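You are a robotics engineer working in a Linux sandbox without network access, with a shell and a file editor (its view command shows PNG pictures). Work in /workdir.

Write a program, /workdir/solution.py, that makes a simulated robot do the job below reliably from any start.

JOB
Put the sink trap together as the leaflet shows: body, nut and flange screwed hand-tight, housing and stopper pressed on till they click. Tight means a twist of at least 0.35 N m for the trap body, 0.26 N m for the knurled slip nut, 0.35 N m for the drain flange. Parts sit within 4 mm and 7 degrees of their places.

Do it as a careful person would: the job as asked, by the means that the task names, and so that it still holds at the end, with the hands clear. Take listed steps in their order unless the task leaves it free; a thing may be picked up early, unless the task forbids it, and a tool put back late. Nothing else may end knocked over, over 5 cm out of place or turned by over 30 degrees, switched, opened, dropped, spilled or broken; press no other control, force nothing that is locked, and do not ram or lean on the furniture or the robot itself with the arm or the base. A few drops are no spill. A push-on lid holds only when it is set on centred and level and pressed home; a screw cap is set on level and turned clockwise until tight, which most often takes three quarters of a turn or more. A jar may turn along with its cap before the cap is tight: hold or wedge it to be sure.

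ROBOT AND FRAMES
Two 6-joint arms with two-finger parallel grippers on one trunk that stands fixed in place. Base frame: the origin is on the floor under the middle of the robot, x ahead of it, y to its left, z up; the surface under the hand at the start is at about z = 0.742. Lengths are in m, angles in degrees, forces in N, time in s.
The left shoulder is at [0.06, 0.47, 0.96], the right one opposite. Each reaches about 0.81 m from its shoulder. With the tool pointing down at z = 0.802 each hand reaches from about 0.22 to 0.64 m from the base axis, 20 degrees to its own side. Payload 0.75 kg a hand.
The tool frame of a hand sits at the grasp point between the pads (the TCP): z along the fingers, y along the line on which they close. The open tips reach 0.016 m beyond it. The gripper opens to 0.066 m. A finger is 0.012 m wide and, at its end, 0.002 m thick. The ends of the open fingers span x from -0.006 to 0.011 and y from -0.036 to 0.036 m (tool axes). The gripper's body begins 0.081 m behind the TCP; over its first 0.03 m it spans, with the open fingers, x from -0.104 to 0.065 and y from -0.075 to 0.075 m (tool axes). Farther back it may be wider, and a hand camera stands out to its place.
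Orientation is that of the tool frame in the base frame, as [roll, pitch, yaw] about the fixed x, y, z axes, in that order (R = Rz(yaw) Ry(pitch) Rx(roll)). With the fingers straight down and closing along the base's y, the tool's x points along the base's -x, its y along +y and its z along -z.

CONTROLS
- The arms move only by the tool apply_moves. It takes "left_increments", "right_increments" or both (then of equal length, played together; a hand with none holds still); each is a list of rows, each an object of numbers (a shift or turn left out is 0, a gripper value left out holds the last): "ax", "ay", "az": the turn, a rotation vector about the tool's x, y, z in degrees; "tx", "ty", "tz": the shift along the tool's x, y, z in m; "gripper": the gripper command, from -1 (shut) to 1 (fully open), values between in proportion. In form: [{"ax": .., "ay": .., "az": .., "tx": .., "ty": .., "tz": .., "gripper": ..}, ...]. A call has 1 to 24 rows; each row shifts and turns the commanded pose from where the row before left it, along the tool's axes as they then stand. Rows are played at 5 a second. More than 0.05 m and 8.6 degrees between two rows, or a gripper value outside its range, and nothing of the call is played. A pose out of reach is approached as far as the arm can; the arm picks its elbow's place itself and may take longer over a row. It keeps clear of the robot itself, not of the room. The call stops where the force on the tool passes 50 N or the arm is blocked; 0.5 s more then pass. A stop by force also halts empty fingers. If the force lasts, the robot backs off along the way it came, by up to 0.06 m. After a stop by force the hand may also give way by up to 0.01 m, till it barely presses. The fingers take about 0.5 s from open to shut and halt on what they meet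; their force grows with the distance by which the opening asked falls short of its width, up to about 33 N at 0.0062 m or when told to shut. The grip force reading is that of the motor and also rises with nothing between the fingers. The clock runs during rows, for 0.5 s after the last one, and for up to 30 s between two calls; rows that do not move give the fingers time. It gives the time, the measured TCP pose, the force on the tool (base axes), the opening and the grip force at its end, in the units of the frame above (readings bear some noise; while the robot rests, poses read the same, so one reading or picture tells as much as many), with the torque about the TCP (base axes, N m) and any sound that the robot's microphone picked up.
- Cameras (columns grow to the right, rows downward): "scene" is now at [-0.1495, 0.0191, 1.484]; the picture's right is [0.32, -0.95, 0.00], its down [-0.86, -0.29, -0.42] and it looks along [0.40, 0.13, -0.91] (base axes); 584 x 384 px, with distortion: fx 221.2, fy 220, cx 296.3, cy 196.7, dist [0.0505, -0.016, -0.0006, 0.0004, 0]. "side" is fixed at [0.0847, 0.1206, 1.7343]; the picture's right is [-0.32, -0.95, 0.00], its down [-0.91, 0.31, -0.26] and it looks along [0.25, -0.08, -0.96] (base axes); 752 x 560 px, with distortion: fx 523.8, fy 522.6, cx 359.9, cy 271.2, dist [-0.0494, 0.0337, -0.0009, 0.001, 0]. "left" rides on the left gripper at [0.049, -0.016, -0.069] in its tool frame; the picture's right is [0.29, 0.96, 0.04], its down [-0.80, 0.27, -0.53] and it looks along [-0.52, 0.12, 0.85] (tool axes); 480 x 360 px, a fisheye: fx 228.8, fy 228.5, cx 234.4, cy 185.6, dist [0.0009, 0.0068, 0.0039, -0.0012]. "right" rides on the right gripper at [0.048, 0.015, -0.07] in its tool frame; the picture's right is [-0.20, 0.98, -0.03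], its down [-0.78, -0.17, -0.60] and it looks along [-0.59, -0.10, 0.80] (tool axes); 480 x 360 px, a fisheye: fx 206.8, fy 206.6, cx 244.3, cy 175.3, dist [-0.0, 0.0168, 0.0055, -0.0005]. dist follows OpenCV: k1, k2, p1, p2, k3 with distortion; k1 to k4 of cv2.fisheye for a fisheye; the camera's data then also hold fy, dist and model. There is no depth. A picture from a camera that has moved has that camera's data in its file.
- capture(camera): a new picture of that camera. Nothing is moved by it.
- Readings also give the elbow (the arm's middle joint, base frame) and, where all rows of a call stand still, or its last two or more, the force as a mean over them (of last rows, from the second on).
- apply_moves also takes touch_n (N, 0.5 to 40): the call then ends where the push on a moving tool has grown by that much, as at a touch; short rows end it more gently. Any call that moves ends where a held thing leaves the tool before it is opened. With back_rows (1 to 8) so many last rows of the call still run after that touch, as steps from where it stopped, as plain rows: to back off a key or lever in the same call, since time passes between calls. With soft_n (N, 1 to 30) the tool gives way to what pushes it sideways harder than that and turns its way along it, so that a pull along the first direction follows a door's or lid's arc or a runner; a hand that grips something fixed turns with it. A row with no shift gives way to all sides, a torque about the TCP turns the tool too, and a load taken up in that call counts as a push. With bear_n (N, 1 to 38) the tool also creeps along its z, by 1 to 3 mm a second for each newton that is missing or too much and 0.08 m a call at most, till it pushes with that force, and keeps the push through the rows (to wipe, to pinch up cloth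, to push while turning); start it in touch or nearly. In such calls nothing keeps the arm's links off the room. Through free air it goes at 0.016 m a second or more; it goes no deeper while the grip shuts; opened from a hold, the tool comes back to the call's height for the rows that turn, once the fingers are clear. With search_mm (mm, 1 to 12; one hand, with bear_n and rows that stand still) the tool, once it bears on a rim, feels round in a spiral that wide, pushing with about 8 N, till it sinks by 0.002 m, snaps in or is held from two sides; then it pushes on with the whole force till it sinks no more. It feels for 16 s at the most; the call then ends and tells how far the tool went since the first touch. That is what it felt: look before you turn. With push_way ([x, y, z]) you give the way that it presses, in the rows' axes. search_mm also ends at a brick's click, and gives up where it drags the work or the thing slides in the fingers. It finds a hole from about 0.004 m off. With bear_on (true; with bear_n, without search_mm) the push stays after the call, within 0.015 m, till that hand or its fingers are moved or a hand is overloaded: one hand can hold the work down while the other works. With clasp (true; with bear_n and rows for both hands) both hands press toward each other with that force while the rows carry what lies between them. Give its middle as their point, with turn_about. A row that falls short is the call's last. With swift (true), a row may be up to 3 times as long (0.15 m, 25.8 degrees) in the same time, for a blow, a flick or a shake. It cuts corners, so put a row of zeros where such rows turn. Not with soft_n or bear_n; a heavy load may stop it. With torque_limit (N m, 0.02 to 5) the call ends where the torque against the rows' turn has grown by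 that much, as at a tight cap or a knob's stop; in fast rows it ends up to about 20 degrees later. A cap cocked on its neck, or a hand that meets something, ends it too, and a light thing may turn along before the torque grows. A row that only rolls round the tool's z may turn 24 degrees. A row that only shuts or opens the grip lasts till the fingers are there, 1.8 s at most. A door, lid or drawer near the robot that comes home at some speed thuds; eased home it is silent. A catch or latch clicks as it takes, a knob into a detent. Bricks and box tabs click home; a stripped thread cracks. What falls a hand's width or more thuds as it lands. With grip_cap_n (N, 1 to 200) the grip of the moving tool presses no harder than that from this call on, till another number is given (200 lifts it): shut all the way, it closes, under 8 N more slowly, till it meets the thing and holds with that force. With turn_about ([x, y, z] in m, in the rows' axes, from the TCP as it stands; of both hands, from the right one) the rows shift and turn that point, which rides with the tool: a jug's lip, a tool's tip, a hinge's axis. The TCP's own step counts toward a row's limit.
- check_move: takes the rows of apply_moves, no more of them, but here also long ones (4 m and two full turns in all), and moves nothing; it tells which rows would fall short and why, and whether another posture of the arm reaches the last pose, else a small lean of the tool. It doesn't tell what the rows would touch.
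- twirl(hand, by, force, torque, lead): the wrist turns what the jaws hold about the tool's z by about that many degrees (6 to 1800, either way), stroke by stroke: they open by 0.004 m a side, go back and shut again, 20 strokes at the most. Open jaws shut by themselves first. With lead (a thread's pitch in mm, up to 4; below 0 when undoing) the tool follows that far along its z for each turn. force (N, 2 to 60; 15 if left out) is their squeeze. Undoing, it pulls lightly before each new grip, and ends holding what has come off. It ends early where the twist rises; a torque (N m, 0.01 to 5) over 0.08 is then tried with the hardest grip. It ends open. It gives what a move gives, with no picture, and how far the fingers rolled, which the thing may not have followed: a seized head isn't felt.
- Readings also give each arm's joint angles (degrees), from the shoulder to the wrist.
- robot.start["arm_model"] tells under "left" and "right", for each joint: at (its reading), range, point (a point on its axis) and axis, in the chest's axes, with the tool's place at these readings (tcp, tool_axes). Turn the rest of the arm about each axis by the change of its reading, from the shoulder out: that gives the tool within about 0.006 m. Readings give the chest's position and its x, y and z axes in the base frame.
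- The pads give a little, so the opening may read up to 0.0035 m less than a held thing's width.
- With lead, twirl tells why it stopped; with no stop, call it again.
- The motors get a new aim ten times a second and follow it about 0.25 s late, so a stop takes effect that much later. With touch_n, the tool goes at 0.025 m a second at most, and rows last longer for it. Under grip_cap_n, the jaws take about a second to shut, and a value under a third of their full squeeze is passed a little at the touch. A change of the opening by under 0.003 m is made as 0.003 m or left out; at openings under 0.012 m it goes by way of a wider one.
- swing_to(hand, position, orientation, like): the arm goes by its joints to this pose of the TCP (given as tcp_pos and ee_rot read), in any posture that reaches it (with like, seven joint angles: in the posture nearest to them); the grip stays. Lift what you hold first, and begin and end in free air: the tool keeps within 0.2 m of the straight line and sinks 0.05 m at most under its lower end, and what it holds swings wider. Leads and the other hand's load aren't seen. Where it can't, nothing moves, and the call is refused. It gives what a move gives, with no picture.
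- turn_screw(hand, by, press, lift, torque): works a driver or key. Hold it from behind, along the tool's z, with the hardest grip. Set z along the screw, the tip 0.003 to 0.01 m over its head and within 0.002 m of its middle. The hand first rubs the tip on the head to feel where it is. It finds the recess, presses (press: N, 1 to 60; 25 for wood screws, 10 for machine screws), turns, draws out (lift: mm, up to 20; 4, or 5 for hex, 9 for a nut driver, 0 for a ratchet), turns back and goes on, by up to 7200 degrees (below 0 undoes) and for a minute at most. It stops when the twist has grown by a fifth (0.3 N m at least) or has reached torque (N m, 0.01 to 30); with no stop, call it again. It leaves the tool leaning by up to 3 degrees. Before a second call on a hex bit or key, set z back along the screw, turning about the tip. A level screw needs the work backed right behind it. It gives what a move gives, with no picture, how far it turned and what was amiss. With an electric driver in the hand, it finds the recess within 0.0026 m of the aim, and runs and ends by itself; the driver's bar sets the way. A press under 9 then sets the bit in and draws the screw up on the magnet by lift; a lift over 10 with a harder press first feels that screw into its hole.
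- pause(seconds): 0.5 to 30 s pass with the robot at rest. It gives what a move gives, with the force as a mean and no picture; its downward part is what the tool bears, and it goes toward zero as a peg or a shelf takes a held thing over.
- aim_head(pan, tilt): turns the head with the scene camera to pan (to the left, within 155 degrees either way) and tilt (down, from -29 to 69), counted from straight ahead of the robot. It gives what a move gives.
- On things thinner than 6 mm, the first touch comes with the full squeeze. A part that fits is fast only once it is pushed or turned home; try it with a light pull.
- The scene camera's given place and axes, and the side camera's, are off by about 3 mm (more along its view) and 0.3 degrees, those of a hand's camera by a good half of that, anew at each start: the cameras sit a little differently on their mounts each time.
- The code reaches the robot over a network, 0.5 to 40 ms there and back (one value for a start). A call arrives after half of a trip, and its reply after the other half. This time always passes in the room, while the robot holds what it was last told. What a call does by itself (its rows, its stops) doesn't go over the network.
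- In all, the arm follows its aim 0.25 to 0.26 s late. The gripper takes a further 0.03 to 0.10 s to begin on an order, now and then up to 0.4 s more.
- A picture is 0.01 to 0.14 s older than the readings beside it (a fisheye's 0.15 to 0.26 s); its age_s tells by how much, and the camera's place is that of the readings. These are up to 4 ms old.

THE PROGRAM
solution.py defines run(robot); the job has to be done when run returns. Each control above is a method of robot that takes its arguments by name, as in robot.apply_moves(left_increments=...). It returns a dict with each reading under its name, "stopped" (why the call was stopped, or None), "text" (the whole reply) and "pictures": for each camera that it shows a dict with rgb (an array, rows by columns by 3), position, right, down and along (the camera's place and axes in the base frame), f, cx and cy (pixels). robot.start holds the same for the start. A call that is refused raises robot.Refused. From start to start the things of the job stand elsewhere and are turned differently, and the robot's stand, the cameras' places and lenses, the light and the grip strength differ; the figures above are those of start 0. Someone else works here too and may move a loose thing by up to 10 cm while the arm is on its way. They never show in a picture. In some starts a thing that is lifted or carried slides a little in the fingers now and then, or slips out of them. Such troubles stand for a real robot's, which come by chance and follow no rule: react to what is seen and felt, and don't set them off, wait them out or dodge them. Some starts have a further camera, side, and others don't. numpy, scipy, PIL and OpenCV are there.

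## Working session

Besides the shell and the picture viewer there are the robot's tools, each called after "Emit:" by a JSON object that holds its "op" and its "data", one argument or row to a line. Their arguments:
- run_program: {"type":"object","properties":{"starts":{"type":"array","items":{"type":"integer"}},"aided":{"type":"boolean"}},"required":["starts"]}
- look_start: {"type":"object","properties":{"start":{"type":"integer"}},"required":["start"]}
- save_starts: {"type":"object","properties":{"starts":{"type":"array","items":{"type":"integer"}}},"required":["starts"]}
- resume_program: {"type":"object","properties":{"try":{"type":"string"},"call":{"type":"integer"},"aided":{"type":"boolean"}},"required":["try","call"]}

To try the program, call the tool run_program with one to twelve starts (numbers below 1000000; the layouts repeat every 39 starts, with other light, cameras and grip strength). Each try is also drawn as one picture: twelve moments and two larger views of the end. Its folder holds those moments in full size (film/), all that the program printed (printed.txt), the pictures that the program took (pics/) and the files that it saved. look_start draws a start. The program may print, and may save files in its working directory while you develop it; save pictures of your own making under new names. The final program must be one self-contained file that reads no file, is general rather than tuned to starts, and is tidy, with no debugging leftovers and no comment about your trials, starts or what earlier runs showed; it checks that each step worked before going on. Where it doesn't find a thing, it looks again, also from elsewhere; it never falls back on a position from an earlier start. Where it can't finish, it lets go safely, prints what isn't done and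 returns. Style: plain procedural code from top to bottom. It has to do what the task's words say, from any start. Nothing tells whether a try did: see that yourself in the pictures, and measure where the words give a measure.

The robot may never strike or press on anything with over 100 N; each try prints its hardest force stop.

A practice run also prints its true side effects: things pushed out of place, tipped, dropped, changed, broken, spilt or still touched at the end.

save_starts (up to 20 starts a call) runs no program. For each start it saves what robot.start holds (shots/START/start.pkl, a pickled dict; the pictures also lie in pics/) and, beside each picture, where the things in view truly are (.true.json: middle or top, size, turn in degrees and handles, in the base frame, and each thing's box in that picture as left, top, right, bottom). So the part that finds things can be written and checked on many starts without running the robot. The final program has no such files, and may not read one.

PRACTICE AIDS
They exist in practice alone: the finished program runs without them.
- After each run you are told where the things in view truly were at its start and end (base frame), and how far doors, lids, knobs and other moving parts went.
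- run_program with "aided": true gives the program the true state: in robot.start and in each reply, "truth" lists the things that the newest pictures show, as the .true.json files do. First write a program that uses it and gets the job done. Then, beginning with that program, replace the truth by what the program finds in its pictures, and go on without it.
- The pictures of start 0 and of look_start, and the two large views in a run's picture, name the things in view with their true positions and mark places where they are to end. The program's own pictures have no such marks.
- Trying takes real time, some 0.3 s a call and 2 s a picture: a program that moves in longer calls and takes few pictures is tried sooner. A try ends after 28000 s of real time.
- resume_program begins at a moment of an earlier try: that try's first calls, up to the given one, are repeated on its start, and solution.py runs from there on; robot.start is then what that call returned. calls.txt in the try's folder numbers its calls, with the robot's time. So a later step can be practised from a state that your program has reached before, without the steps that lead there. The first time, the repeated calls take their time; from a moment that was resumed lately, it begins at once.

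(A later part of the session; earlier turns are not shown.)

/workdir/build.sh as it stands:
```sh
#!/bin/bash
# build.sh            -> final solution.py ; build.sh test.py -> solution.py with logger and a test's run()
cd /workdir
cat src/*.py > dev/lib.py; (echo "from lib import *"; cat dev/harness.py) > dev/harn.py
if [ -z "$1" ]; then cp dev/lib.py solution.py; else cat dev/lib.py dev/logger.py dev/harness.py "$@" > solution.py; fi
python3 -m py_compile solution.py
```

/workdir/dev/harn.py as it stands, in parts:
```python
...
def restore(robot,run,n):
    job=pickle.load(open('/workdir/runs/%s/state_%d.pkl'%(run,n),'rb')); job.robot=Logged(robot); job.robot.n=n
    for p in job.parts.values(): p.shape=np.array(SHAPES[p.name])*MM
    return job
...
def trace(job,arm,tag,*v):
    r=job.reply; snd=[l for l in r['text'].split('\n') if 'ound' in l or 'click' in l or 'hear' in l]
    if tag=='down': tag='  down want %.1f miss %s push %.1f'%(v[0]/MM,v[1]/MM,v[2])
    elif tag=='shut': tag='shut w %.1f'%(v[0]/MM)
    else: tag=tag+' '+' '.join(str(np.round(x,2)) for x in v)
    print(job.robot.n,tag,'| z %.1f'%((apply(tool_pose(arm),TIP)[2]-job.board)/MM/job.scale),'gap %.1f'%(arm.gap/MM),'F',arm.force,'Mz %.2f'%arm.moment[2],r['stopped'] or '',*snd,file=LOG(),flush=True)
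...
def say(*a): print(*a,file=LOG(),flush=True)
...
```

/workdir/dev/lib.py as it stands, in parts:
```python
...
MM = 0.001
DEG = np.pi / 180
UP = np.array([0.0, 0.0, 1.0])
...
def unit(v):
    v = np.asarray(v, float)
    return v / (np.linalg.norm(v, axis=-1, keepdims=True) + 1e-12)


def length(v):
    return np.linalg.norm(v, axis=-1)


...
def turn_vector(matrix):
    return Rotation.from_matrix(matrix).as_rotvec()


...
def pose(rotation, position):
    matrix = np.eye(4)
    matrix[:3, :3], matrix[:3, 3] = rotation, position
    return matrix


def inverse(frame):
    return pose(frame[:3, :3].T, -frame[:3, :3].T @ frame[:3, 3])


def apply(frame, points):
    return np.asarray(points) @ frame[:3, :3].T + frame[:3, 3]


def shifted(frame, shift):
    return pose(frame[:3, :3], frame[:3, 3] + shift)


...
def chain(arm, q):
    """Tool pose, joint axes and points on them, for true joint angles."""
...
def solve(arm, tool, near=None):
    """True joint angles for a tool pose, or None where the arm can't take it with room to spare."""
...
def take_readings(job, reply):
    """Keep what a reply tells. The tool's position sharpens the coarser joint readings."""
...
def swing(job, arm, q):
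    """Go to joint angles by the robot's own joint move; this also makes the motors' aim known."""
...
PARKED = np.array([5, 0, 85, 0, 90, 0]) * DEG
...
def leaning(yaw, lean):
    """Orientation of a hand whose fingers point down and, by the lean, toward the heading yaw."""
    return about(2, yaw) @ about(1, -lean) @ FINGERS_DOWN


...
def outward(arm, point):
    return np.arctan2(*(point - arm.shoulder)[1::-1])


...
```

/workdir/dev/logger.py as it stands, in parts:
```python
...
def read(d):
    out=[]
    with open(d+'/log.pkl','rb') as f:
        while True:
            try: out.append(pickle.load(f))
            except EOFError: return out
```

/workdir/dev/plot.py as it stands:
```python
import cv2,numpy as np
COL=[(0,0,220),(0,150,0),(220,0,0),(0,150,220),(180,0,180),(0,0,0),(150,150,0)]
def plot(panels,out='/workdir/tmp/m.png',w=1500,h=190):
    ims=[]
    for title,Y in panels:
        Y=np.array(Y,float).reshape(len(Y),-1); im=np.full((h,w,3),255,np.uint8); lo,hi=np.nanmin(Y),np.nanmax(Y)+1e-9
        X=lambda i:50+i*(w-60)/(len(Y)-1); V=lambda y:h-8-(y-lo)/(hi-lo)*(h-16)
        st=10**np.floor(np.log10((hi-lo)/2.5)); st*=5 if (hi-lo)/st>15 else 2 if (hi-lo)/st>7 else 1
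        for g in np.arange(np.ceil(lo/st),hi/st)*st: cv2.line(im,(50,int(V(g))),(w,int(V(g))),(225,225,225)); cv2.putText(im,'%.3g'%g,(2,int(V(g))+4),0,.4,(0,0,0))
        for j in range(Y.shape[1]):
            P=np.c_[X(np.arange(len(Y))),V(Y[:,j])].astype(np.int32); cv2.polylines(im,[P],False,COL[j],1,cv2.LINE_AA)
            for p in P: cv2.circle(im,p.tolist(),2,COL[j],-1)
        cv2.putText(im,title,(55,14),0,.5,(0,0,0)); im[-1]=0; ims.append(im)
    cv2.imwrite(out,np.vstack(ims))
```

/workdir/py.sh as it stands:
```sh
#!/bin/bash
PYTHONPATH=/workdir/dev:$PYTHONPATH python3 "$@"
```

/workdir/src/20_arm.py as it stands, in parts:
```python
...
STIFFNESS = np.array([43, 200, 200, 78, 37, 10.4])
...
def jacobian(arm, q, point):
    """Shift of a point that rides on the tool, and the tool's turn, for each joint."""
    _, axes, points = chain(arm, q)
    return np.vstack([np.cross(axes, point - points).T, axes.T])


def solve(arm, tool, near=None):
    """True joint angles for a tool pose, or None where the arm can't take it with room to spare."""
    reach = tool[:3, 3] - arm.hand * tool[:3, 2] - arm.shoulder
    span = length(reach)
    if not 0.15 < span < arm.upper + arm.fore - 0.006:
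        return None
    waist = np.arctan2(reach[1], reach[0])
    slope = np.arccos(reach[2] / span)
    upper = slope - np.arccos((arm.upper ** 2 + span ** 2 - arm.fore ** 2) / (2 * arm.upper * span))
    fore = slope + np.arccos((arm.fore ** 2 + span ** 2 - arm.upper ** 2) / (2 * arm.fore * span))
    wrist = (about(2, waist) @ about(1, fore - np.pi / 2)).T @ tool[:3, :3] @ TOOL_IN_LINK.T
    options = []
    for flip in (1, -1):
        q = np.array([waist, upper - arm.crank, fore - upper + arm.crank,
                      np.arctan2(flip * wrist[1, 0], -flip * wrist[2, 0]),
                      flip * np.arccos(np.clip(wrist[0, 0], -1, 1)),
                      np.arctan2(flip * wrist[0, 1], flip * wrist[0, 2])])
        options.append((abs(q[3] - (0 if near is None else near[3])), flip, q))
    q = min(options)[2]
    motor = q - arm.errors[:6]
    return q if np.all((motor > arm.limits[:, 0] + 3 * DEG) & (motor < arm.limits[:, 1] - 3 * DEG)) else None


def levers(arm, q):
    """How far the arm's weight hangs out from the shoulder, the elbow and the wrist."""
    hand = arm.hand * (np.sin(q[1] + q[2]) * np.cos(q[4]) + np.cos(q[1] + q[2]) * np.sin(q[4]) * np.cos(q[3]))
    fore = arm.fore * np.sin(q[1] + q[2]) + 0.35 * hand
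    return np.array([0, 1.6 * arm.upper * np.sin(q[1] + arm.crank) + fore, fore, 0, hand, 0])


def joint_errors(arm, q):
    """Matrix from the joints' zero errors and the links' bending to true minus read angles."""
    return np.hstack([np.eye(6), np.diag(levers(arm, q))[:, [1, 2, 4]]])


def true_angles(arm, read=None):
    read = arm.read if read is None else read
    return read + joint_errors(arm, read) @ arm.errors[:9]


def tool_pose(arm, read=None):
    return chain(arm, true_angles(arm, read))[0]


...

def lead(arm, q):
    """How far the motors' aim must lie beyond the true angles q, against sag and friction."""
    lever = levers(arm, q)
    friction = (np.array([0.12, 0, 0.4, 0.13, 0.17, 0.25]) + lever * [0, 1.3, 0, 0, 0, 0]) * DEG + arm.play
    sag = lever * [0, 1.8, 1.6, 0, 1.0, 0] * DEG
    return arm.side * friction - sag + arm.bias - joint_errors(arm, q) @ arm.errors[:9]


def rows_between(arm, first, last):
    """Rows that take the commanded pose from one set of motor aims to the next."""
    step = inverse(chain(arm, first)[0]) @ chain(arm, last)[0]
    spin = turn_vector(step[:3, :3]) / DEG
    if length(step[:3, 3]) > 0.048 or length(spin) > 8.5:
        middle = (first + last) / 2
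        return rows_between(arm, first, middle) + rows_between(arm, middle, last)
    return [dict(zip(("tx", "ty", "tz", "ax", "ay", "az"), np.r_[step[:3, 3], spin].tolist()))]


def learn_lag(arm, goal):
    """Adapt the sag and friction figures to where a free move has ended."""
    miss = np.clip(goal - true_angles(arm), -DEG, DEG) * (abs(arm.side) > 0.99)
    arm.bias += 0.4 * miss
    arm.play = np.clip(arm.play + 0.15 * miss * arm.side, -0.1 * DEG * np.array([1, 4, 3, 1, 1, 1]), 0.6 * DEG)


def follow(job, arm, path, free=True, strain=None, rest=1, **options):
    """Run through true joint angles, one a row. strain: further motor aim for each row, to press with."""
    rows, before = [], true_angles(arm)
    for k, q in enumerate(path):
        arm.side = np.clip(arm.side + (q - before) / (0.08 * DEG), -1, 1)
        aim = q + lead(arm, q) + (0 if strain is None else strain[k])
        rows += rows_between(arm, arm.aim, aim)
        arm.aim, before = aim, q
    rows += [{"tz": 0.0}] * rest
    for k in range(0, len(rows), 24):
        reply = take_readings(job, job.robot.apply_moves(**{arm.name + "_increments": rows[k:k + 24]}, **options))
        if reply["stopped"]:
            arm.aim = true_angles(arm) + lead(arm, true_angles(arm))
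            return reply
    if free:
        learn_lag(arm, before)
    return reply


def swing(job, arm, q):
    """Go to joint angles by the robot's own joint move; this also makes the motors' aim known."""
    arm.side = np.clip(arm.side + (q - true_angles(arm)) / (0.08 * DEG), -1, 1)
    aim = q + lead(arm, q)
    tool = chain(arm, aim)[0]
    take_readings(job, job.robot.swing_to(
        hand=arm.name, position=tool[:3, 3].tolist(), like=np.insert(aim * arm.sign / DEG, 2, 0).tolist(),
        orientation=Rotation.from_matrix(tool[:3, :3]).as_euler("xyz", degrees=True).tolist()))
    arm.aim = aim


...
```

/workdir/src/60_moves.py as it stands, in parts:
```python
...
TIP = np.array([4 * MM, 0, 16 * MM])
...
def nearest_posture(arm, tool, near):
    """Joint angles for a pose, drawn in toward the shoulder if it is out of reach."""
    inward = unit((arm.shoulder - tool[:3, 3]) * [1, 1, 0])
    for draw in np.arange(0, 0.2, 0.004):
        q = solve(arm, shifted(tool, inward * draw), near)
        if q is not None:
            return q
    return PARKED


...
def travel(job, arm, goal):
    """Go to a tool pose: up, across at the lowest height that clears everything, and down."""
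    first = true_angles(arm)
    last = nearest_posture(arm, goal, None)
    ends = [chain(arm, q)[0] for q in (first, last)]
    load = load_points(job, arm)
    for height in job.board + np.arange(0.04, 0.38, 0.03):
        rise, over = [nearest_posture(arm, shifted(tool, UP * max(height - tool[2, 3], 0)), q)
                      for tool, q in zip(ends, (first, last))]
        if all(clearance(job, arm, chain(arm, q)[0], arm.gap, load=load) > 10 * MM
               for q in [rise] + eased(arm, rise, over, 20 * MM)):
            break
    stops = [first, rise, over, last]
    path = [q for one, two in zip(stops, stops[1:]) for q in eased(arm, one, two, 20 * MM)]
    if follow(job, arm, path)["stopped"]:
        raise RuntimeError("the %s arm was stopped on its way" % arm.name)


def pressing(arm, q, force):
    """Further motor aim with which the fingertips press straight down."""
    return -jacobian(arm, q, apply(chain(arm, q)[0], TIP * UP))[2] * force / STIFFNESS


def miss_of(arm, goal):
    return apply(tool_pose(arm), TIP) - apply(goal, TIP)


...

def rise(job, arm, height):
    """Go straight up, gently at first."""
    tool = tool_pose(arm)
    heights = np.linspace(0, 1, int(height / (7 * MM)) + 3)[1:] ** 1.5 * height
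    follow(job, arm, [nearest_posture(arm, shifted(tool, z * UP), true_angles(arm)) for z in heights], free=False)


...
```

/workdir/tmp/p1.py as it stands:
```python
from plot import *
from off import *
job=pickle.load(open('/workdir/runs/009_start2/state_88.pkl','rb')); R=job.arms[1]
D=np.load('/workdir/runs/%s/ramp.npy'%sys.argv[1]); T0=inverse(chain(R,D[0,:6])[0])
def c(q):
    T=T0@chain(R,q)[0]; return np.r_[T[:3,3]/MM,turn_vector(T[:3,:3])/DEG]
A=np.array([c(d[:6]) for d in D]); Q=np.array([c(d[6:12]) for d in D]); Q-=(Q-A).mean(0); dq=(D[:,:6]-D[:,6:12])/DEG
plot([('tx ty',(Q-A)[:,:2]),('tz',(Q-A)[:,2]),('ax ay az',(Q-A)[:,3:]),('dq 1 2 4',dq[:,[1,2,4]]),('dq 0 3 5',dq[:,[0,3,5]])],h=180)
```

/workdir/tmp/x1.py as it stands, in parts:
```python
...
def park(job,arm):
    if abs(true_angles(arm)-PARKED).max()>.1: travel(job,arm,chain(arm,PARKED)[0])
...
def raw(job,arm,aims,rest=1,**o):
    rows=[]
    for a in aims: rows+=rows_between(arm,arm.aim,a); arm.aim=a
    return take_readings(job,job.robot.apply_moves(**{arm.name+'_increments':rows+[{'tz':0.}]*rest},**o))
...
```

Emit:
{"op": "resume_program", "data": {
  "try": "009_start2",
  "call": 88,
  "aided": false
}}

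```text
start 2: the program ran to its end; ended at 326 s after 209 calls; force stops 0; side effects: none; picture: runs/021_start2/film.png
truly, at the start (base frame, m): trap cup middle [0.419, -0.024, 0.779], turned -100.0 degrees; hair strainer middle [0.484, -0.032, 0.781], turned 93.0 degrees; black gasket middle [0.4, 0.291, 0.76], turned -69.0 degrees; inlet pipe middle [0.552, 0.211, 0.791], turned -22.0 degrees; blue slip washer middle [0.393, 0.201, 0.762], turned 109.0 degrees; red basin seal middle [0.385, 0.122, 0.762], turned -94.0 degrees; trap body middle [0.345, -0.085, 0.781], turned -104.0 degrees; knurled slip nut middle [0.561, 0.022, 0.761], turned 38.0 degrees; brass drain housing middle [0.553, -0.133, 0.772], turned 160.0 degrees; drain flange middle [0.487, -0.179, 0.762], turned -21.0 degrees; pop-up stopper middle [0.271, -0.243, 0.76], turned -157.0 degrees; plumbing board middle [0.442, -0.003, 0.752], turned -94.0 degrees; sink trap leaflet middle [0.754, -0.028, 0.878], turned -91.0 degrees
truly, at the end (base frame, m): trap cup middle [0.419, -0.024, 0.779], turned -100.0 degrees; hair strainer middle [0.484, -0.032, 0.781], turned 93.0 degrees; black gasket middle [0.4, 0.291, 0.76], turned -69.0 degrees; inlet pipe middle [0.552, 0.211, 0.791], turned -22.0 degrees; blue slip washer middle [0.393, 0.201, 0.762], turned 109.0 degrees; red basin seal middle [0.385, 0.122, 0.762], turned -94.0 degrees; trap body middle [0.345, -0.085, 0.781], turned -104.0 degrees; knurled slip nut middle [0.561, 0.022, 0.761], turned 38.0 degrees; brass drain housing middle [0.553, -0.133, 0.772], turned 160.0 degrees; drain flange middle [0.487, -0.179, 0.762], turned -21.0 degrees; pop-up stopper middle [0.271, -0.243, 0.76], turned -157.0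 degrees; plumbing board middle [0.442, -0.003, 0.752], turned -94.0 degrees; sink trap leaflet middle [0.754, -0.028, 0.878], turned -91.0 degrees
```

```bash
cd /workdir && ./py.sh tmp/p1.py 021_start2
```

```text
(no output)
```

View /workdir/tmp/m.png

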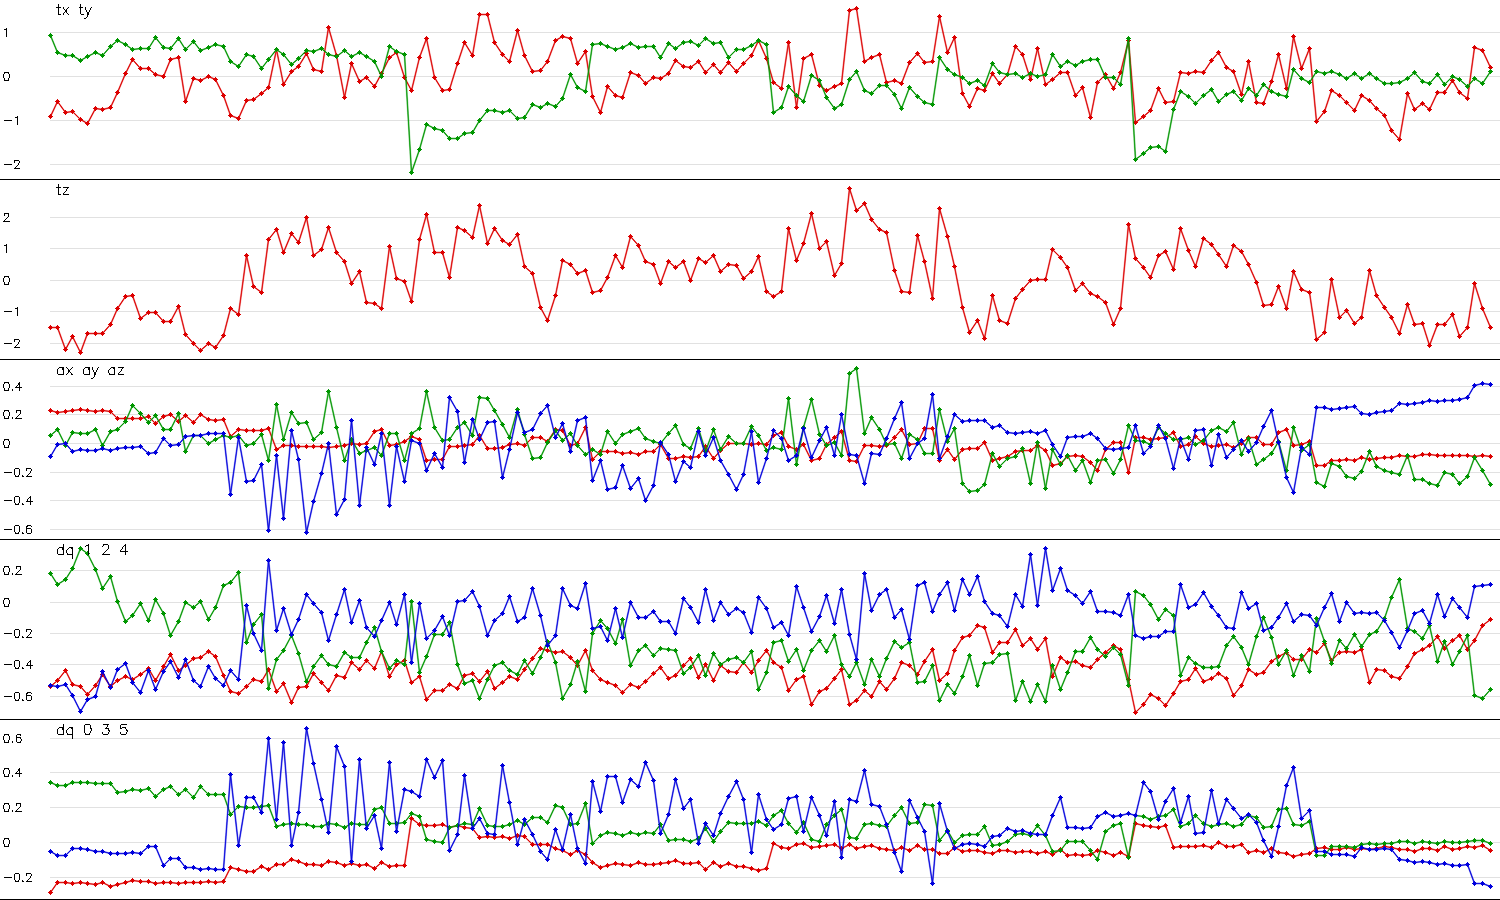

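```bash
cd /workdir && cat > tmp/e12.py <<'EOF'
def run(robot):
    job=restore(robot,'009_start2',88); L,R=job.arms
    raw(job,R,[],1)
    T=pose(leaning(.765,0),[.42,-.125,.90])
    for key,sizes in (('az',(.15,.5,.9,1.7)),('ay',(.15,.5,.9)),('ax',(.15,.5)),('ty',(.15,.5,1.1)),('tx',(.3,1.1))):
        swing(job,R,solve(R,T)); sc=1 if key[0]=='a' else MM; j='tx ty tz ax ay az'.split().index(key)
        take_readings(job,job.robot.apply_moves(right_increments=[{key:(3 if sc<1 else 1)*sc}]*3))
        for s in sizes:
            d=[]
            for k in range(14 if s<.4 else 8):
                A=chain(R,R.read)[0]; take_readings(job,job.robot.apply_moves(right_increments=[{key:s*sc}])); S=inverse(A)@chain(R,R.read)[0]; d.append(np.r_[S[:3,3]/MM,turn_vector(S[:3,:3])/DEG][j])
            print(key,s,np.array(d))
EOF
./build.sh tmp/x1.py tmp/e12.py
```

```text
(no output)
```

Emit:
{"op": "resume_program", "data": {
  "try": "009_start2",
  "call": 88,
  "aided": false
}}

```text
start 2: the program ran to its end; ended at 199 s after 153 calls; force stops 0; side effects: none; picture: runs/022_start2/film.png
truly, at the start (base frame, m): trap cup middle [0.419, -0.024, 0.779], turned -100.0 degrees; hair strainer middle [0.484, -0.032, 0.781], turned 93.0 degrees; black gasket middle [0.4, 0.291, 0.76], turned -69.0 degrees; inlet pipe middle [0.552, 0.211, 0.791], turned -22.0 degrees; blue slip washer middle [0.393, 0.201, 0.762], turned 109.0 degrees; red basin seal middle [0.385, 0.122, 0.762], turned -94.0 degrees; trap body middle [0.345, -0.085, 0.781], turned -104.0 degrees; knurled slip nut middle [0.561, 0.022, 0.761], turned 38.0 degrees; brass drain housing middle [0.553, -0.133, 0.772], turned 160.0 degrees; drain flange middle [0.487, -0.179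, 0.762], turned -21.0 degrees; pop-up stopper middle [0.271, -0.243, 0.76], turned -157.0 degrees; plumbing board middle [0.442, -0.003, 0.752], turned -94.0 degrees; sink trap leaflet middle [0.754, -0.028, 0.878], turned -91.0 degrees
truly, at the end (base frame, m): trap cup middle [0.419, -0.024, 0.779], turned -100.0 degrees; hair strainer middle [0.484, -0.032, 0.781], turned 93.0 degrees; black gasket middle [0.4, 0.291, 0.76], turned -69.0 degrees; inlet pipe middle [0.552, 0.211, 0.791], turned -22.0 degrees; blue slip washer middle [0.393, 0.201, 0.762], turned 109.0 degrees; red basin seal middle [0.385, 0.122, 0.762], turned -94.0 degrees; trap body middle [0.345, -0.085, 0.781], turned -104.0 degrees; knurled slip nut middle [0.561, 0.022, 0.761], turned 38.0 degrees; brass drain housing middle [0.553, -0.133, 0.772], turned 160.0 degrees; drain flange middle [0.487, -0.179, 0.762], turned -21.0 degrees; pop-up stopper middle [0.271, -0.243, 0.76], turned -157.0 degrees; plumbing board middle [0.442, -0.003, 0.752], turned -94.0 degrees; sink trap leaflet middle [0.754, -0.028, 0.878], turned -91.0 degrees
az 0.15 [ 0.00  0.07  0.04  0.00  0.60  0.00  0.00  0.00  0.80  0.00  0.00  0.10  0.01  0.00]
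az 0.5 [ 0.60  0.79  0.30  0.63  0.57  0.00  0.94  0.57]
az 0.9 [ 1.01  0.70  0.95  0.94  0.90  0.70  1.12  0.93]
az 1.7 [ 1.55  2.10  1.16  1.66  2.09  1.60  1.70  1.82]
ay 0.15 [ 0.03  0.28  0.21  0.03  0.20 -0.01  0.20  0.24  0.02  0.21  0.21  0.00  0.20  0.20]
ay 0.5 [ 0.67  0.25  0.97 -0.01  0.94  0.24  0.23  0.75]
ay 0.9 [ 0.99  0.93  0.91  0.95  0.61  1.09  0.86  0.90]
ax 0.15 [ 0.15  0.63  0.00  0.00  0.00  0.59  0.00  0.00  0.00  0.58  0.01  0.00  0.20  0.25]
ax 0.5 [ 0.24  0.70  0.65  0.28  0.60  0.18  1.09  0.05]
ty 0.15 [ 0.15  0.00  0.00  0.00  0.00  0.97  0.06  0.00  0.00  0.00  0.00  0.00  0.00  0.21]
ty 0.5 [ 1.12  0.00  1.20  0.00  0.00  1.40  0.00  0.71]
ty 1.1 [ 1.15  0.69  0.49  1.12  1.63  0.20  1.73  1.26]
tx 0.3 [ 0.20  0.00  0.32  1.16  0.00  0.00  1.02  0.00  0.00  1.12 -0.14  0.00  0.00  1.06]
tx 1.1 [ 1.03  0.97  0.85  0.66  2.10  0.61  1.12  1.23]
```

```bash
cd /workdir && python3 - <<'EOF'
s=open('src/20_arm.py').read()
a=s.index('def lead(');b=s.index('def rows_between')
s=s[:a]+'''def friction(arm, q):
    """How far a motor's aim gets ahead before the joint moves."""
    return (np.array([0.12, 0, 0.3, 0.1, 0.12, 0.2]) + levers(arm, q) * [0, 1.3, 0, 0, 0, 0]) * DEG + arm.play


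def lead(arm, q):
    """How far the motors' aim must lie beyond the true angles q, against sag and friction."""
    sag = levers(arm, q) * [0, 1.8, 1.8, 0, 1.0, 0] * DEG
    return arm.side * friction(arm, q) - sag + arm.bias - joint_errors(arm, q) @ arm.errors[:9]


'''+s[b:]
a=s.index('def follow(');b=s.index('def swing')
s=s[:a]+'''def drive(job, arm, aims, rest=0):
    """Take the motors through a list of aims."""
    rows = [row for one, two in zip([arm.aim] + aims, aims) for row in rows_between(arm, one, two)]
    rows += [{"tz": 0.0}] * rest
    for k in range(0, len(rows), 24):
        reply = take_readings(job, job.robot.apply_moves(**{arm.name + "_increments": rows[k:k + 24]}))
        if reply["stopped"]:
            arm.aim = true_angles(arm) + lead(arm, true_angles(arm))
            raise RuntimeError("the %s arm was stopped: %s" % (arm.name, reply["stopped"]))
    arm.aim = aims[-1]


def follow(job, arm, path, free=True):
    """Run through true joint angles, one a row."""
    aims, before = [], true_angles(arm)
    for q in path:
        arm.side = np.clip(arm.side + (q - before) / (0.08 * DEG), -1, 1)
        aims.append(q + lead(arm, q))
        before = q
    drive(job, arm, aims, rest=1)
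    if free:
        learn_lag(arm, before)


def creep(job, arm, point, shift, push=0.0):
    """Shift a point that rides on the tool by a little, and press down by so much more.
    The commanded orientation stays as it is, since small turns are carried out in jerks."""
    q = true_angles(arm)
    slope = jacobian(arm, q, point)
    slack = -slope[2] * push / STIFFNESS
    step = np.linalg.solve(slope, np.r_[shift, 0, 0, 0])
    side = np.where(abs(step) > 0.25 * friction(arm, q), np.sign(step), arm.side)
    side[1] = -np.sign(shift[2]) or arm.side[1]
    slack[:3] += 0.8 * ((side - arm.side) * friction(arm, q))[:3]
    step = np.linalg.solve(slope, np.r_[shift, -slope[3:] @ slack])
    arm.side = side
    drive(job, arm, [solve(arm, shifted(chain(arm, arm.aim)[0], slope[:3] @ (step + slack)), arm.aim, margin=False)])


'''+s[b:]
s=s.replace('def solve(arm, tool, near=None):','def solve(arm, tool, near=None, margin=True):')
s=s.replace('arm.upper + arm.fore - 0.006:','arm.upper + arm.fore - 0.008 * margin:')
s=s.replace("    return q if np.all((motor > arm.limits[:, 0] + 3 * DEG) & (motor < arm.limits[:, 1] - 3 * DEG)) else None",
"    inside = np.all((motor > arm.limits[:, 0] + 3 * DEG) & (motor < arm.limits[:, 1] - 3 * DEG))\n    return q if inside or not margin else None")
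open('src/20_arm.py','w').write(s)
s=open('src/60_moves.py').read()
s=s.replace('''    if follow(job, arm, path)["stopped"]:
        raise RuntimeError("the %s arm was stopped on its way" % arm.name)
''','''    follow(job, arm, path)
''').replace("    return PARKED\n",'''    raise RuntimeError("a pose is out of the %s arm's reach" % arm.name)\n''')
a=s.index('def miss_of(');b=s.index('def rise')
s=s[:a]+'''def work_point(arm):
    """The underside of the part in the hand, or else the fingertips, in the tool's frame."""
    return arm.holds.frame[:3, 3] if arm.holds else TIP


def miss_of(arm, goal):
    return apply(tool_pose(arm), work_point(arm)) - apply(goal, work_point(arm))


def descend(job, arm, goal, clear=0.0, most=4.0):
    """Go straight down to a pose in short steps. Touches are expected only in the last stretch, of the
    length clear. Stops once the hand presses with about the given force; returns the height that is left."""
    push, lag, miss = 0.0, 0.0, miss_of(arm, goal)
    while miss[2] > 0.8 * MM and push < most:
        step = min(np.clip(0.4 * abs(miss[2] - clear), 2 * MM, 8 * MM), miss[2])
        aside = -0.7 * miss * [1, 1, 0] * (miss[2] > clear - 2 * MM or length(miss[:2]) > MM)
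        more = min(700 * lag, 1.5) * (lag > 1.2 * MM)
        creep(job, arm, apply(tool_pose(arm), work_point(arm)), (aside - step * UP) * (more == 0), more)
        sank, miss = miss[2] - miss_of(arm, goal)[2], miss_of(arm, goal)
        lag = max(lag + (more / 700 or step) - sank, 0) * (sank < 0.5 * step)
        push = 700 * lag
        trace(job, arm, "down", step, miss, push)
    return miss[2]


'''+s[b:]
open('src/60_moves.py','w').write(s)
EOF
cat > tmp/e12.py <<'EOF'
def run(robot):
    job=restore(robot,'009_start2',88); L,R=job.arms
    raw(job,R,[],1); rng=np.random.default_rng(0)
    for arm,lean,z in ((R,0,.85),(R,0,.94),(R,25,.86),(L,40,.83),(L,40,.92),(L,50,.87)):
        for rep in range(3):
            c=np.array([.425,-.125,z]); goal=pose(leaning(outward(arm,c),lean*DEG),c)
            travel(job,arm,shifted(goal,np.r_[rng.normal(size=2)*.04,.04])); travel(job,arm,shifted(goal,UP*22*MM)); say(arm.name,lean,z,miss_of(arm,goal)/MM)
            descend(job,arm,goal,6*MM)
        if lean==25: park(job,arm)
EOF
./build.sh tmp/x1.py tmp/e12.py; cat > tmp/p3.py <<'EOF'
import sys,re,numpy as np
X=[];A=[]
for l in open('/workdir/runs/%s/trace.txt'%sys.argv[1]).read().split('\n')+['end [0 0 0]']:
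    if not l: continue
    v=np.array(re.search(r'\[(.*?)\]',l).group(1).split(),float)
    if 'down' not in l:
        if X:
            X=np.array(X); a=.765 if 'right' in head else -1.02; r=X[:,0]*np.cos(a)+X[:,1]*np.sin(a); t=-X[:,0]*np.sin(a)+X[:,1]*np.cos(a)
            f=lambda u:' '.join('%4.1f'%x for x in u); print(head,'r',f(r),'| t',f(t),'| z',f(X[:,2])); A+=list(np.c_[r,t][X[:,2]<9])
        X=[];head=l.split('[')[0]
    X.append(v)
print(np.sqrt(np.mean(np.square(A),0)),np.percentile(np.hypot(*np.array(A).T),[50,90,100]))
EOF
```

```text
(no output)
```

Emit:
{"op": "resume_program", "data": {
  "try": "009_start2",
  "call": 88,
  "aided": false
}}

```text
start 2: the program ran to its end; ended at 246 s after 152 calls; force stops 0; side effects: none; picture: runs/023_start2/film.png
truly, at the start (base frame, m): trap cup middle [0.419, -0.024, 0.779], turned -100.0 degrees; hair strainer middle [0.484, -0.032, 0.781], turned 93.0 degrees; black gasket middle [0.4, 0.291, 0.76], turned -69.0 degrees; inlet pipe middle [0.552, 0.211, 0.791], turned -22.0 degrees; blue slip washer middle [0.393, 0.201, 0.762], turned 109.0 degrees; red basin seal middle [0.385, 0.122, 0.762], turned -94.0 degrees; trap body middle [0.345, -0.085, 0.781], turned -104.0 degrees; knurled slip nut middle [0.561, 0.022, 0.761], turned 38.0 degrees; brass drain housing middle [0.553, -0.133, 0.772], turned 160.0 degrees; drain flange middle [0.487, -0.179, 0.762], turned -21.0 degrees; pop-up stopper middle [0.271, -0.243, 0.76], turned -157.0 degrees; plumbing board middle [0.442, -0.003, 0.752], turned -94.0 degrees; sink trap leaflet middle [0.754, -0.028, 0.878], turned -91.0 degrees
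truly, at the end (base frame, m): trap cup middle [0.419, -0.024, 0.779], turned -100.0 degrees; hair strainer middle [0.484, -0.032, 0.781], turned 93.0 degrees; black gasket middle [0.4, 0.291, 0.76], turned -69.0 degrees; inlet pipe middle [0.552, 0.211, 0.791], turned -22.0 degrees; blue slip washer middle [0.393, 0.201, 0.762], turned 109.0 degrees; red basin seal middle [0.385, 0.122, 0.762], turned -94.0 degrees; trap body middle [0.345, -0.085, 0.781], turned -104.0 degrees; knurled slip nut middle [0.561, 0.022, 0.761], turned 38.0 degrees; brass drain housing middle [0.553, -0.133, 0.772], turned 160.0 degrees; drain flange middle [0.487, -0.179, 0.762], turned -21.0 degrees; pop-up stopper middle [0.271, -0.243, 0.76], turned -157.0 degrees; plumbing board middle [0.442, -0.003, 0.752], turned -94.0 degrees; sink trap leaflet middle [0.754, -0.028, 0.878], turned -91.0 degrees; coral towel middle [0.594, -0.549, 0.767], its own corners [[0.561, -0.434, 0.752], [0.516, -0.539, 0.752], [0.488, -0.656, 0.753], [0.592, -0.455, 0.788]], 29% lying open
```

```bash
cd /workdir && python3 tmp/p3.py 023_start2
```

```text
right 0 0.85  r -0.8 -0.3  0.3 -0.1 -0.5 -0.3 -0.3 -0.2  0.1 | t -0.0  0.0  0.1  0.0 -0.2  0.0 -0.0  0.1 -0.0 | z 21.4 15.5 12.2  9.9  7.7  4.0  3.1  1.2 -0.5
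right 0 0.85  r  0.2 -2.2  1.3  1.8 | t  0.9  0.6 -0.5 -0.5 | z 20.7  9.8 12.9 13.1
right 0 0.85  r -0.7 -0.1  0.5 -0.2 -0.2  0.1  0.8 -0.6 -0.7 | t -0.0  0.0 -0.1 -0.3 -0.3 -0.1 -0.2 -0.2 -0.2 | z 22.3 16.8 12.2  9.9  8.1  6.2  4.9  1.7  0.6
right 0 0.94  r -0.3 -1.5 -0.3 -0.7  0.0  0.3  0.2 -0.3 | t -1.2  0.2  0.3  0.0  0.6  0.3  0.3  0.3 | z 21.6  6.3  5.9  4.5  3.5  2.8  1.4 -0.4
right 0 0.94  r  0.4 -1.6 -0.3 -0.4 -0.7 -0.3 -0.4 -0.1  0.4  0.3  0.4 | t  0.7  0.9 -0.2 -0.2 -0.4 -0.4 -0.3 -0.3 -0.5 -0.4 -0.2 | z 23.2 13.4 12.8 10.7  8.3  7.8  6.5  4.4  1.6  0.9 -0.6
right 0 0.94  r  1.0  0.2  0.4 -0.0  0.1  0.5  0.3 -0.4 -0.1 -0.5 | t -0.9 -0.2  0.1  0.3  0.3  0.1  0.4  0.3  0.4  0.3 | z 23.0 13.2 10.9  8.7  7.5  6.0  5.0  2.5  1.6 -1.0
right 25 0.86  r  0.7 -0.2 -0.1 -0.3 -0.3 -0.4 -0.2  1.0 -1.4 | t -0.5  0.9  0.8 -0.1 -0.3 -0.1  0.0  0.1 -0.2 | z 21.4 16.1 12.1  9.5  7.9  6.2  3.0  3.0 -0.4
right 25 0.86  r -0.3 -0.3 -0.5 -0.2  0.1 -0.6  0.1  0.1  0.1 | t  0.6  0.5  0.4  0.0 -0.2  0.1 -0.1 -0.6 -0.3 | z 22.2 17.0 12.4  9.4  7.4  4.5  3.0  1.6 -0.3
right 25 0.86  r -0.1  0.7  0.4  0.5  0.3  0.2 -0.7 -0.4 -0.5 | t -0.2 -0.1  0.1  0.0 -0.2  0.0 -0.1 -0.1 -0.2 | z 22.9 17.4 12.7 10.0  8.1  5.5  3.5  1.8 -0.1
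left 40 0.83  r -0.2  0.4 -0.1  0.1 -0.5 -0.8 -0.0 -0.3 | t -2.9  0.5  0.8  0.7  0.2 -0.1 -0.2 -0.0 | z 20.6 17.1 12.2  9.8  6.9  4.0  1.9 -0.4
left 40 0.83  r -0.3  0.4 -0.2 -1.3  0.5 -1.1 | t  0.0  0.3  0.1  0.2  0.3  0.2 | z 20.4 16.4 12.7  7.8  5.9  0.1
left 40 0.83  r -0.7 -0.6 -0.9 -0.3  0.4 -0.2 -0.7 | t  1.4  0.0 -0.6 -0.6 -0.7 -0.8 -0.7 | z 21.4 15.7 11.1  8.8  7.2  1.8  0.2
left 40 0.92  r -0.1 -1.3 -0.5 | t -2.4  1.7  1.9 | z 22.6  1.0  7.7
left 40 0.92  r -0.1 -1.5 | t  1.9  1.3 | z 22.3 -0.5
left 40 0.92  r -0.1 -1.1  0.7 | t  0.0 -0.2 -0.2 | z 19.1  6.8 11.4
left 50 0.87  r  0.6  0.5 -0.7  0.3  0.5  0.4  0.3  0.1 -0.0 | t  1.3  0.6  0.6  0.3 -0.6 -0.4 -0.6 -0.6 -0.4 | z 21.1 16.8 10.5  9.3  7.9  6.2  3.8  1.9  0.5
left 50 0.87  r -0.4 -0.1 -0.2 -0.3  0.0 -0.2 -0.4 -0.2 | t  0.1 -0.0  0.1  0.2  0.3  0.3  0.3  0.4 | z 21.6 16.6 11.8  8.3  6.8  4.4  1.4  0.6
left 50 0.87  r  0.1  0.8 -0.8 -1.6  0.3  0.9 -1.3 | t  0.8  1.1  1.1  0.9 -0.2 -0.2 -0.4 | z 19.9 17.4 10.4  7.0  5.8  5.4 -0.5
[0.60909664 0.46985241] [0.50009999 1.24241882 2.14853438]
```

```bash
cd /workdir && python3 - <<'EOF'
s=open('src/20_arm.py').read()
a=s.index('def creep(');b=s.index('def swing')
s=s[:a]+'''def creep(job, arm, point, depth, aside):
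    """Lower a point that rides on the tool, and shift it aside as far as neither shoulder nor elbow has to
    turn back. The commanded orientation stays as it is, since small turns are carried out in jerks."""
    q = true_angles(arm)
    slope = jacobian(arm, q, point)
    sweep = slope[:3, 0] * np.sign(aside @ slope[:3, 0])
    if aside @ unit(sweep) > 0.15 * MM:
        side = np.sign(aside @ slope[:3, 0])
        aside = aside + 0.8 * (side - arm.side[0]) * friction(arm, q)[0] * slope[:3, 0]
        arm.side[0] = side
    down, across = np.linalg.solve(slope, np.c_[np.r_[-depth * UP, 0, 0, 0], np.r_[aside, 0, 0, 0]]).T
    across[[1, 2, 4]] /= max(1, *(-across / (down + 1e-9))[1:3])
    drive(job, arm, [solve(arm, shifted(chain(arm, arm.aim)[0], slope[:3] @ (down + across)), arm.aim, margin=False)])


'''+s[b:]
open('src/20_arm.py','w').write(s)
s=open('src/60_moves.py').read()
a=s.index('def descend(');b=s.index('def rise')
s=s[:a]+'''def descend(job, arm, goal, clear=0.0, most=3.0):
    """Go straight down to a pose, slowly round the height clear, from which on touches are expected.
    Stops once the hand presses with the given force; returns the height that is left."""
    left = miss_of(arm, goal)[2]
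    if left > clear + 12 * MM:
        heights = np.linspace(left, min(left - 4 * MM, clear + 16 * MM), 5)[1:]
        follow(job, arm, [nearest_posture(arm, shifted(goal, z * UP), true_angles(arm)) for z in heights])
    push, lag, miss, easy = 0.0, 0.0, miss_of(arm, goal), arm.aim - arm.read
    while miss[2] > 0.8 * MM:
        step = min(np.clip(0.4 * abs(miss[2] - clear), 2 * MM, 6 * MM), max(miss[2], 1.2 * MM))
        if lag < 2.2 * MM:
            creep(job, arm, apply(tool_pose(arm), work_point(arm)), step, -0.6 * miss * [1, 1, 0])
        elif push < most:
            push += 3
            drive(job, arm, [arm.read + easy + pressing(arm, true_angles(arm), push)])
        else:
            break
        sank, miss = miss[2] - miss_of(arm, goal)[2], miss_of(arm, goal)
        lag = (lag + step - sank) * (sank < 0.5 * step)
        if sank > 0.8 * step and not push:
            easy = arm.aim - arm.read
        trace(job, arm, "down", step, miss, push)
    return miss[2]


'''+s[b:]
open('src/60_moves.py','w').write(s)
EOF
./build.sh tmp/x1.py tmp/e12.py
```

```text
(no output)
```

Emit:
{"op": "resume_program", "data": {
  "try": "009_start2",
  "call": 88,
  "aided": false
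}}

```text
start 2: the program ran to its end; ended at 292 s after 195 calls; force stops 0; side effects: none; picture: runs/024_start2/film.png
truly, at the start (base frame, m): trap cup middle [0.419, -0.024, 0.779], turned -100.0 degrees; hair strainer middle [0.484, -0.032, 0.781], turned 93.0 degrees; black gasket middle [0.4, 0.291, 0.76], turned -69.0 degrees; inlet pipe middle [0.552, 0.211, 0.791], turned -22.0 degrees; blue slip washer middle [0.393, 0.201, 0.762], turned 109.0 degrees; red basin seal middle [0.385, 0.122, 0.762], turned -94.0 degrees; trap body middle [0.345, -0.085, 0.781], turned -104.0 degrees; knurled slip nut middle [0.561, 0.022, 0.761], turned 38.0 degrees; brass drain housing middle [0.553, -0.133, 0.772], turned 160.0 degrees; drain flange middle [0.487, -0.179, 0.762], turned -21.0 degrees; pop-up stopper middle [0.271, -0.243, 0.76], turned -157.0 degrees; plumbing board middle [0.442, -0.003, 0.752], turned -94.0 degrees; sink trap leaflet middle [0.754, -0.028, 0.878], turned -91.0 degrees
truly, at the end (base frame, m): trap cup middle [0.419, -0.024, 0.779], turned -100.0 degrees; hair strainer middle [0.484, -0.032, 0.781], turned 93.0 degrees; black gasket middle [0.4, 0.291, 0.76], turned -69.0 degrees; inlet pipe middle [0.552, 0.211, 0.791], turned -22.0 degrees; blue slip washer middle [0.393, 0.201, 0.762], turned 109.0 degrees; red basin seal middle [0.385, 0.122, 0.762], turned -94.0 degrees; trap body middle [0.345, -0.085, 0.781], turned -104.0 degrees; knurled slip nut middle [0.561, 0.022, 0.761], turned 38.0 degrees; brass drain housing middle [0.553, -0.133, 0.772], turned 160.0 degrees; drain flange middle [0.487, -0.179, 0.762], turned -21.0 degrees; pop-up stopper middle [0.271, -0.243, 0.76], turned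 -157.0 degrees; plumbing board middle [0.442, -0.003, 0.752], turned -94.0 degrees; sink trap leaflet middle [0.754, -0.028, 0.878], turned -91.0 degrees; coral towel middle [0.594, -0.549, 0.767], its own corners [[0.561, -0.434, 0.752], [0.516, -0.539, 0.752], [0.488, -0.656, 0.753], [0.592, -0.455, 0.788]], 29% lying open
```

```bash
cd /workdir && python3 tmp/p3.py 024_start2
```

```text
right 0 0.85  r -0.8 -0.1  0.3  0.0 -0.2  0.0 -0.3 -0.1 | t -0.0 -0.1 -0.2  0.2  0.1 -0.3  0.0 -0.1 | z 21.4 13.5 10.1  8.5  6.0  4.6  1.4  0.6
right 0 0.85  r -0.2 -0.8  0.5  0.4  0.4  0.1  0.0 -0.1 -0.1 | t  0.6  0.6  0.3  0.0  0.1 -0.2 -0.1 -0.4 -0.3 | z 20.6 12.8 11.4  9.4  7.6  5.3  2.8  1.6 -0.1
right 0 0.85  r -1.6  1.0  0.3 -0.2  0.2 -0.2 -0.1  0.1  0.3 | t -1.5 -0.1  0.0 -0.2  0.3  0.3  0.2  0.3  0.1 | z 22.8 15.3 10.8  9.4  7.4  5.1  3.6  1.2 -0.3
right 0 0.94  r  0.8 -0.2 -0.7 -0.1  0.8 -0.5 -0.1  0.5  0.4 -0.0  0.4 -0.3 | t  0.8  0.4  0.4  0.4  0.1 -0.0 -0.2 -0.1 -0.0 -0.0 -0.0 -0.2 | z 23.3 13.7 10.6 10.4  9.3  6.3  6.3  5.1  3.1  1.2  1.2 -0.9
right 0 0.94  r  0.9 -0.1  0.1  0.5 -0.1 -0.1 -0.0  0.3 -0.2 -0.2 | t -1.1 -0.1 -0.0 -0.2  0.0 -0.1 -0.0 -0.1 -0.1 -0.0 | z 23.2 15.1 12.4 10.7  8.3  7.3  5.8  4.5  1.7  0.2
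right 0 0.94  r  0.2 -0.1 -0.1  0.0 -0.6  0.0 -0.3  0.6  0.4 -0.8 | t -1.5 -0.3  0.2 -0.1  0.0  0.0  0.0  0.1 -0.2  0.2 | z 22.3 12.8 10.6  9.0  7.3  7.1  4.7  3.8  2.3 -0.6
right 25 0.86  r -2.0 -0.0 -0.5 -0.4  0.1 -0.1  0.0  0.0 | t  0.0 -0.1 -0.1 -0.3 -0.1 -0.3 -0.1 -0.1 | z 21.9 13.8 10.2  7.7  5.8  4.4  2.9  0.0
right 25 0.86  r -0.9 -0.4  0.5 -0.1 -0.5  0.0  0.6 -0.7 | t  0.6  0.2  0.3 -0.5 -0.7 -0.3 -0.3 -0.0 | z 21.7 13.7  9.7  8.2  6.7  4.5  2.1  0.1
right 25 0.86  r  0.5  0.9 -0.6 -0.5 -0.1  0.3 -0.3 -0.1  0.4 | t -0.1 -0.3  0.0  0.1  0.5  0.0 -0.0  0.2  0.2 | z 21.9 12.8 10.1  8.5  5.9  4.6  2.5  1.0 -0.6
left 40 0.83  r -0.8  0.5 -0.9 -0.8 -1.8 -2.2 -3.5 | t -1.0 -1.3  0.6  0.5 -0.0 -0.2 -0.3 | z 18.8 12.9  9.2  7.8  3.0  1.4 -4.0
left 40 0.83  r -1.5  0.2  0.6  0.7  0.9  0.6 -0.9 -0.9 -0.8 | t -0.9  0.0  0.3  0.1  0.3  0.2  0.1  0.2  0.3 | z 21.5 13.1 10.4  8.7  7.7  5.9  1.4  1.0 -0.7
left 40 0.83  r -1.0  0.4 -0.0  0.0  0.2  0.0 -0.3 -1.1 | t  1.5  0.3  0.5  0.4  0.5  0.4 -0.6 -0.6 | z 19.9 13.8  9.8  8.2  6.2  4.4  1.6 -2.0
left 40 0.92  r -0.4 -0.5  0.2  1.2  0.1 -0.0  0.3  0.1  0.2 | t -2.0  0.6  0.8  0.7  0.5  0.6  0.6  0.8 -0.6 | z 22.2 12.3 11.0 10.6  5.2  3.7  2.6  1.5  0.8
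left 40 0.92  r  0.2  0.3  0.6 -2.1 -3.0 -3.1 -2.8 -2.6 -1.7 | t  2.9  0.5  0.2  0.2 -0.4 -0.2 -0.3 -0.0 -0.3 | z 22.3 14.3 13.6  9.1  8.5  6.4  4.4  2.9  0.6
left 40 0.92  r  0.4 -0.4 -0.4 -0.1  0.2  0.2  0.4 -0.2 -0.2 | t  0.1  0.3  0.0 -0.1 -0.1 -0.1 -0.3 -0.1 -0.2 | z 22.6 11.7  9.9  8.0  7.0  6.1  4.5  1.5 -1.0
left 50 0.87  r  0.9 -0.6 -0.8 -0.5 -0.3 -0.1  0.0  0.1 | t  1.1  0.6 -0.1  0.0 -0.1 -0.1 -0.1 -0.0 | z 23.0 12.8 10.0  7.9  6.2  3.7  1.5 -0.3
left 50 0.87  r  0.8 -0.8 -0.6 -0.7  0.1 -0.1  0.1  0.1 -0.5 | t  0.7  0.3  0.4  0.4  0.2  0.3  0.1 -0.6 -0.9 | z 24.2 13.0 11.5  9.1  7.0  4.3  2.2  1.5 -0.5
left 50 0.87  r  0.1 -0.5  0.3 -2.5 -3.4 | t -1.1  0.9  1.1  1.4  0.3 | z 24.8 12.8 12.6  2.6 -0.4
[0.96442203 0.33187938] [0.39       1.59613359 3.48862437]
```

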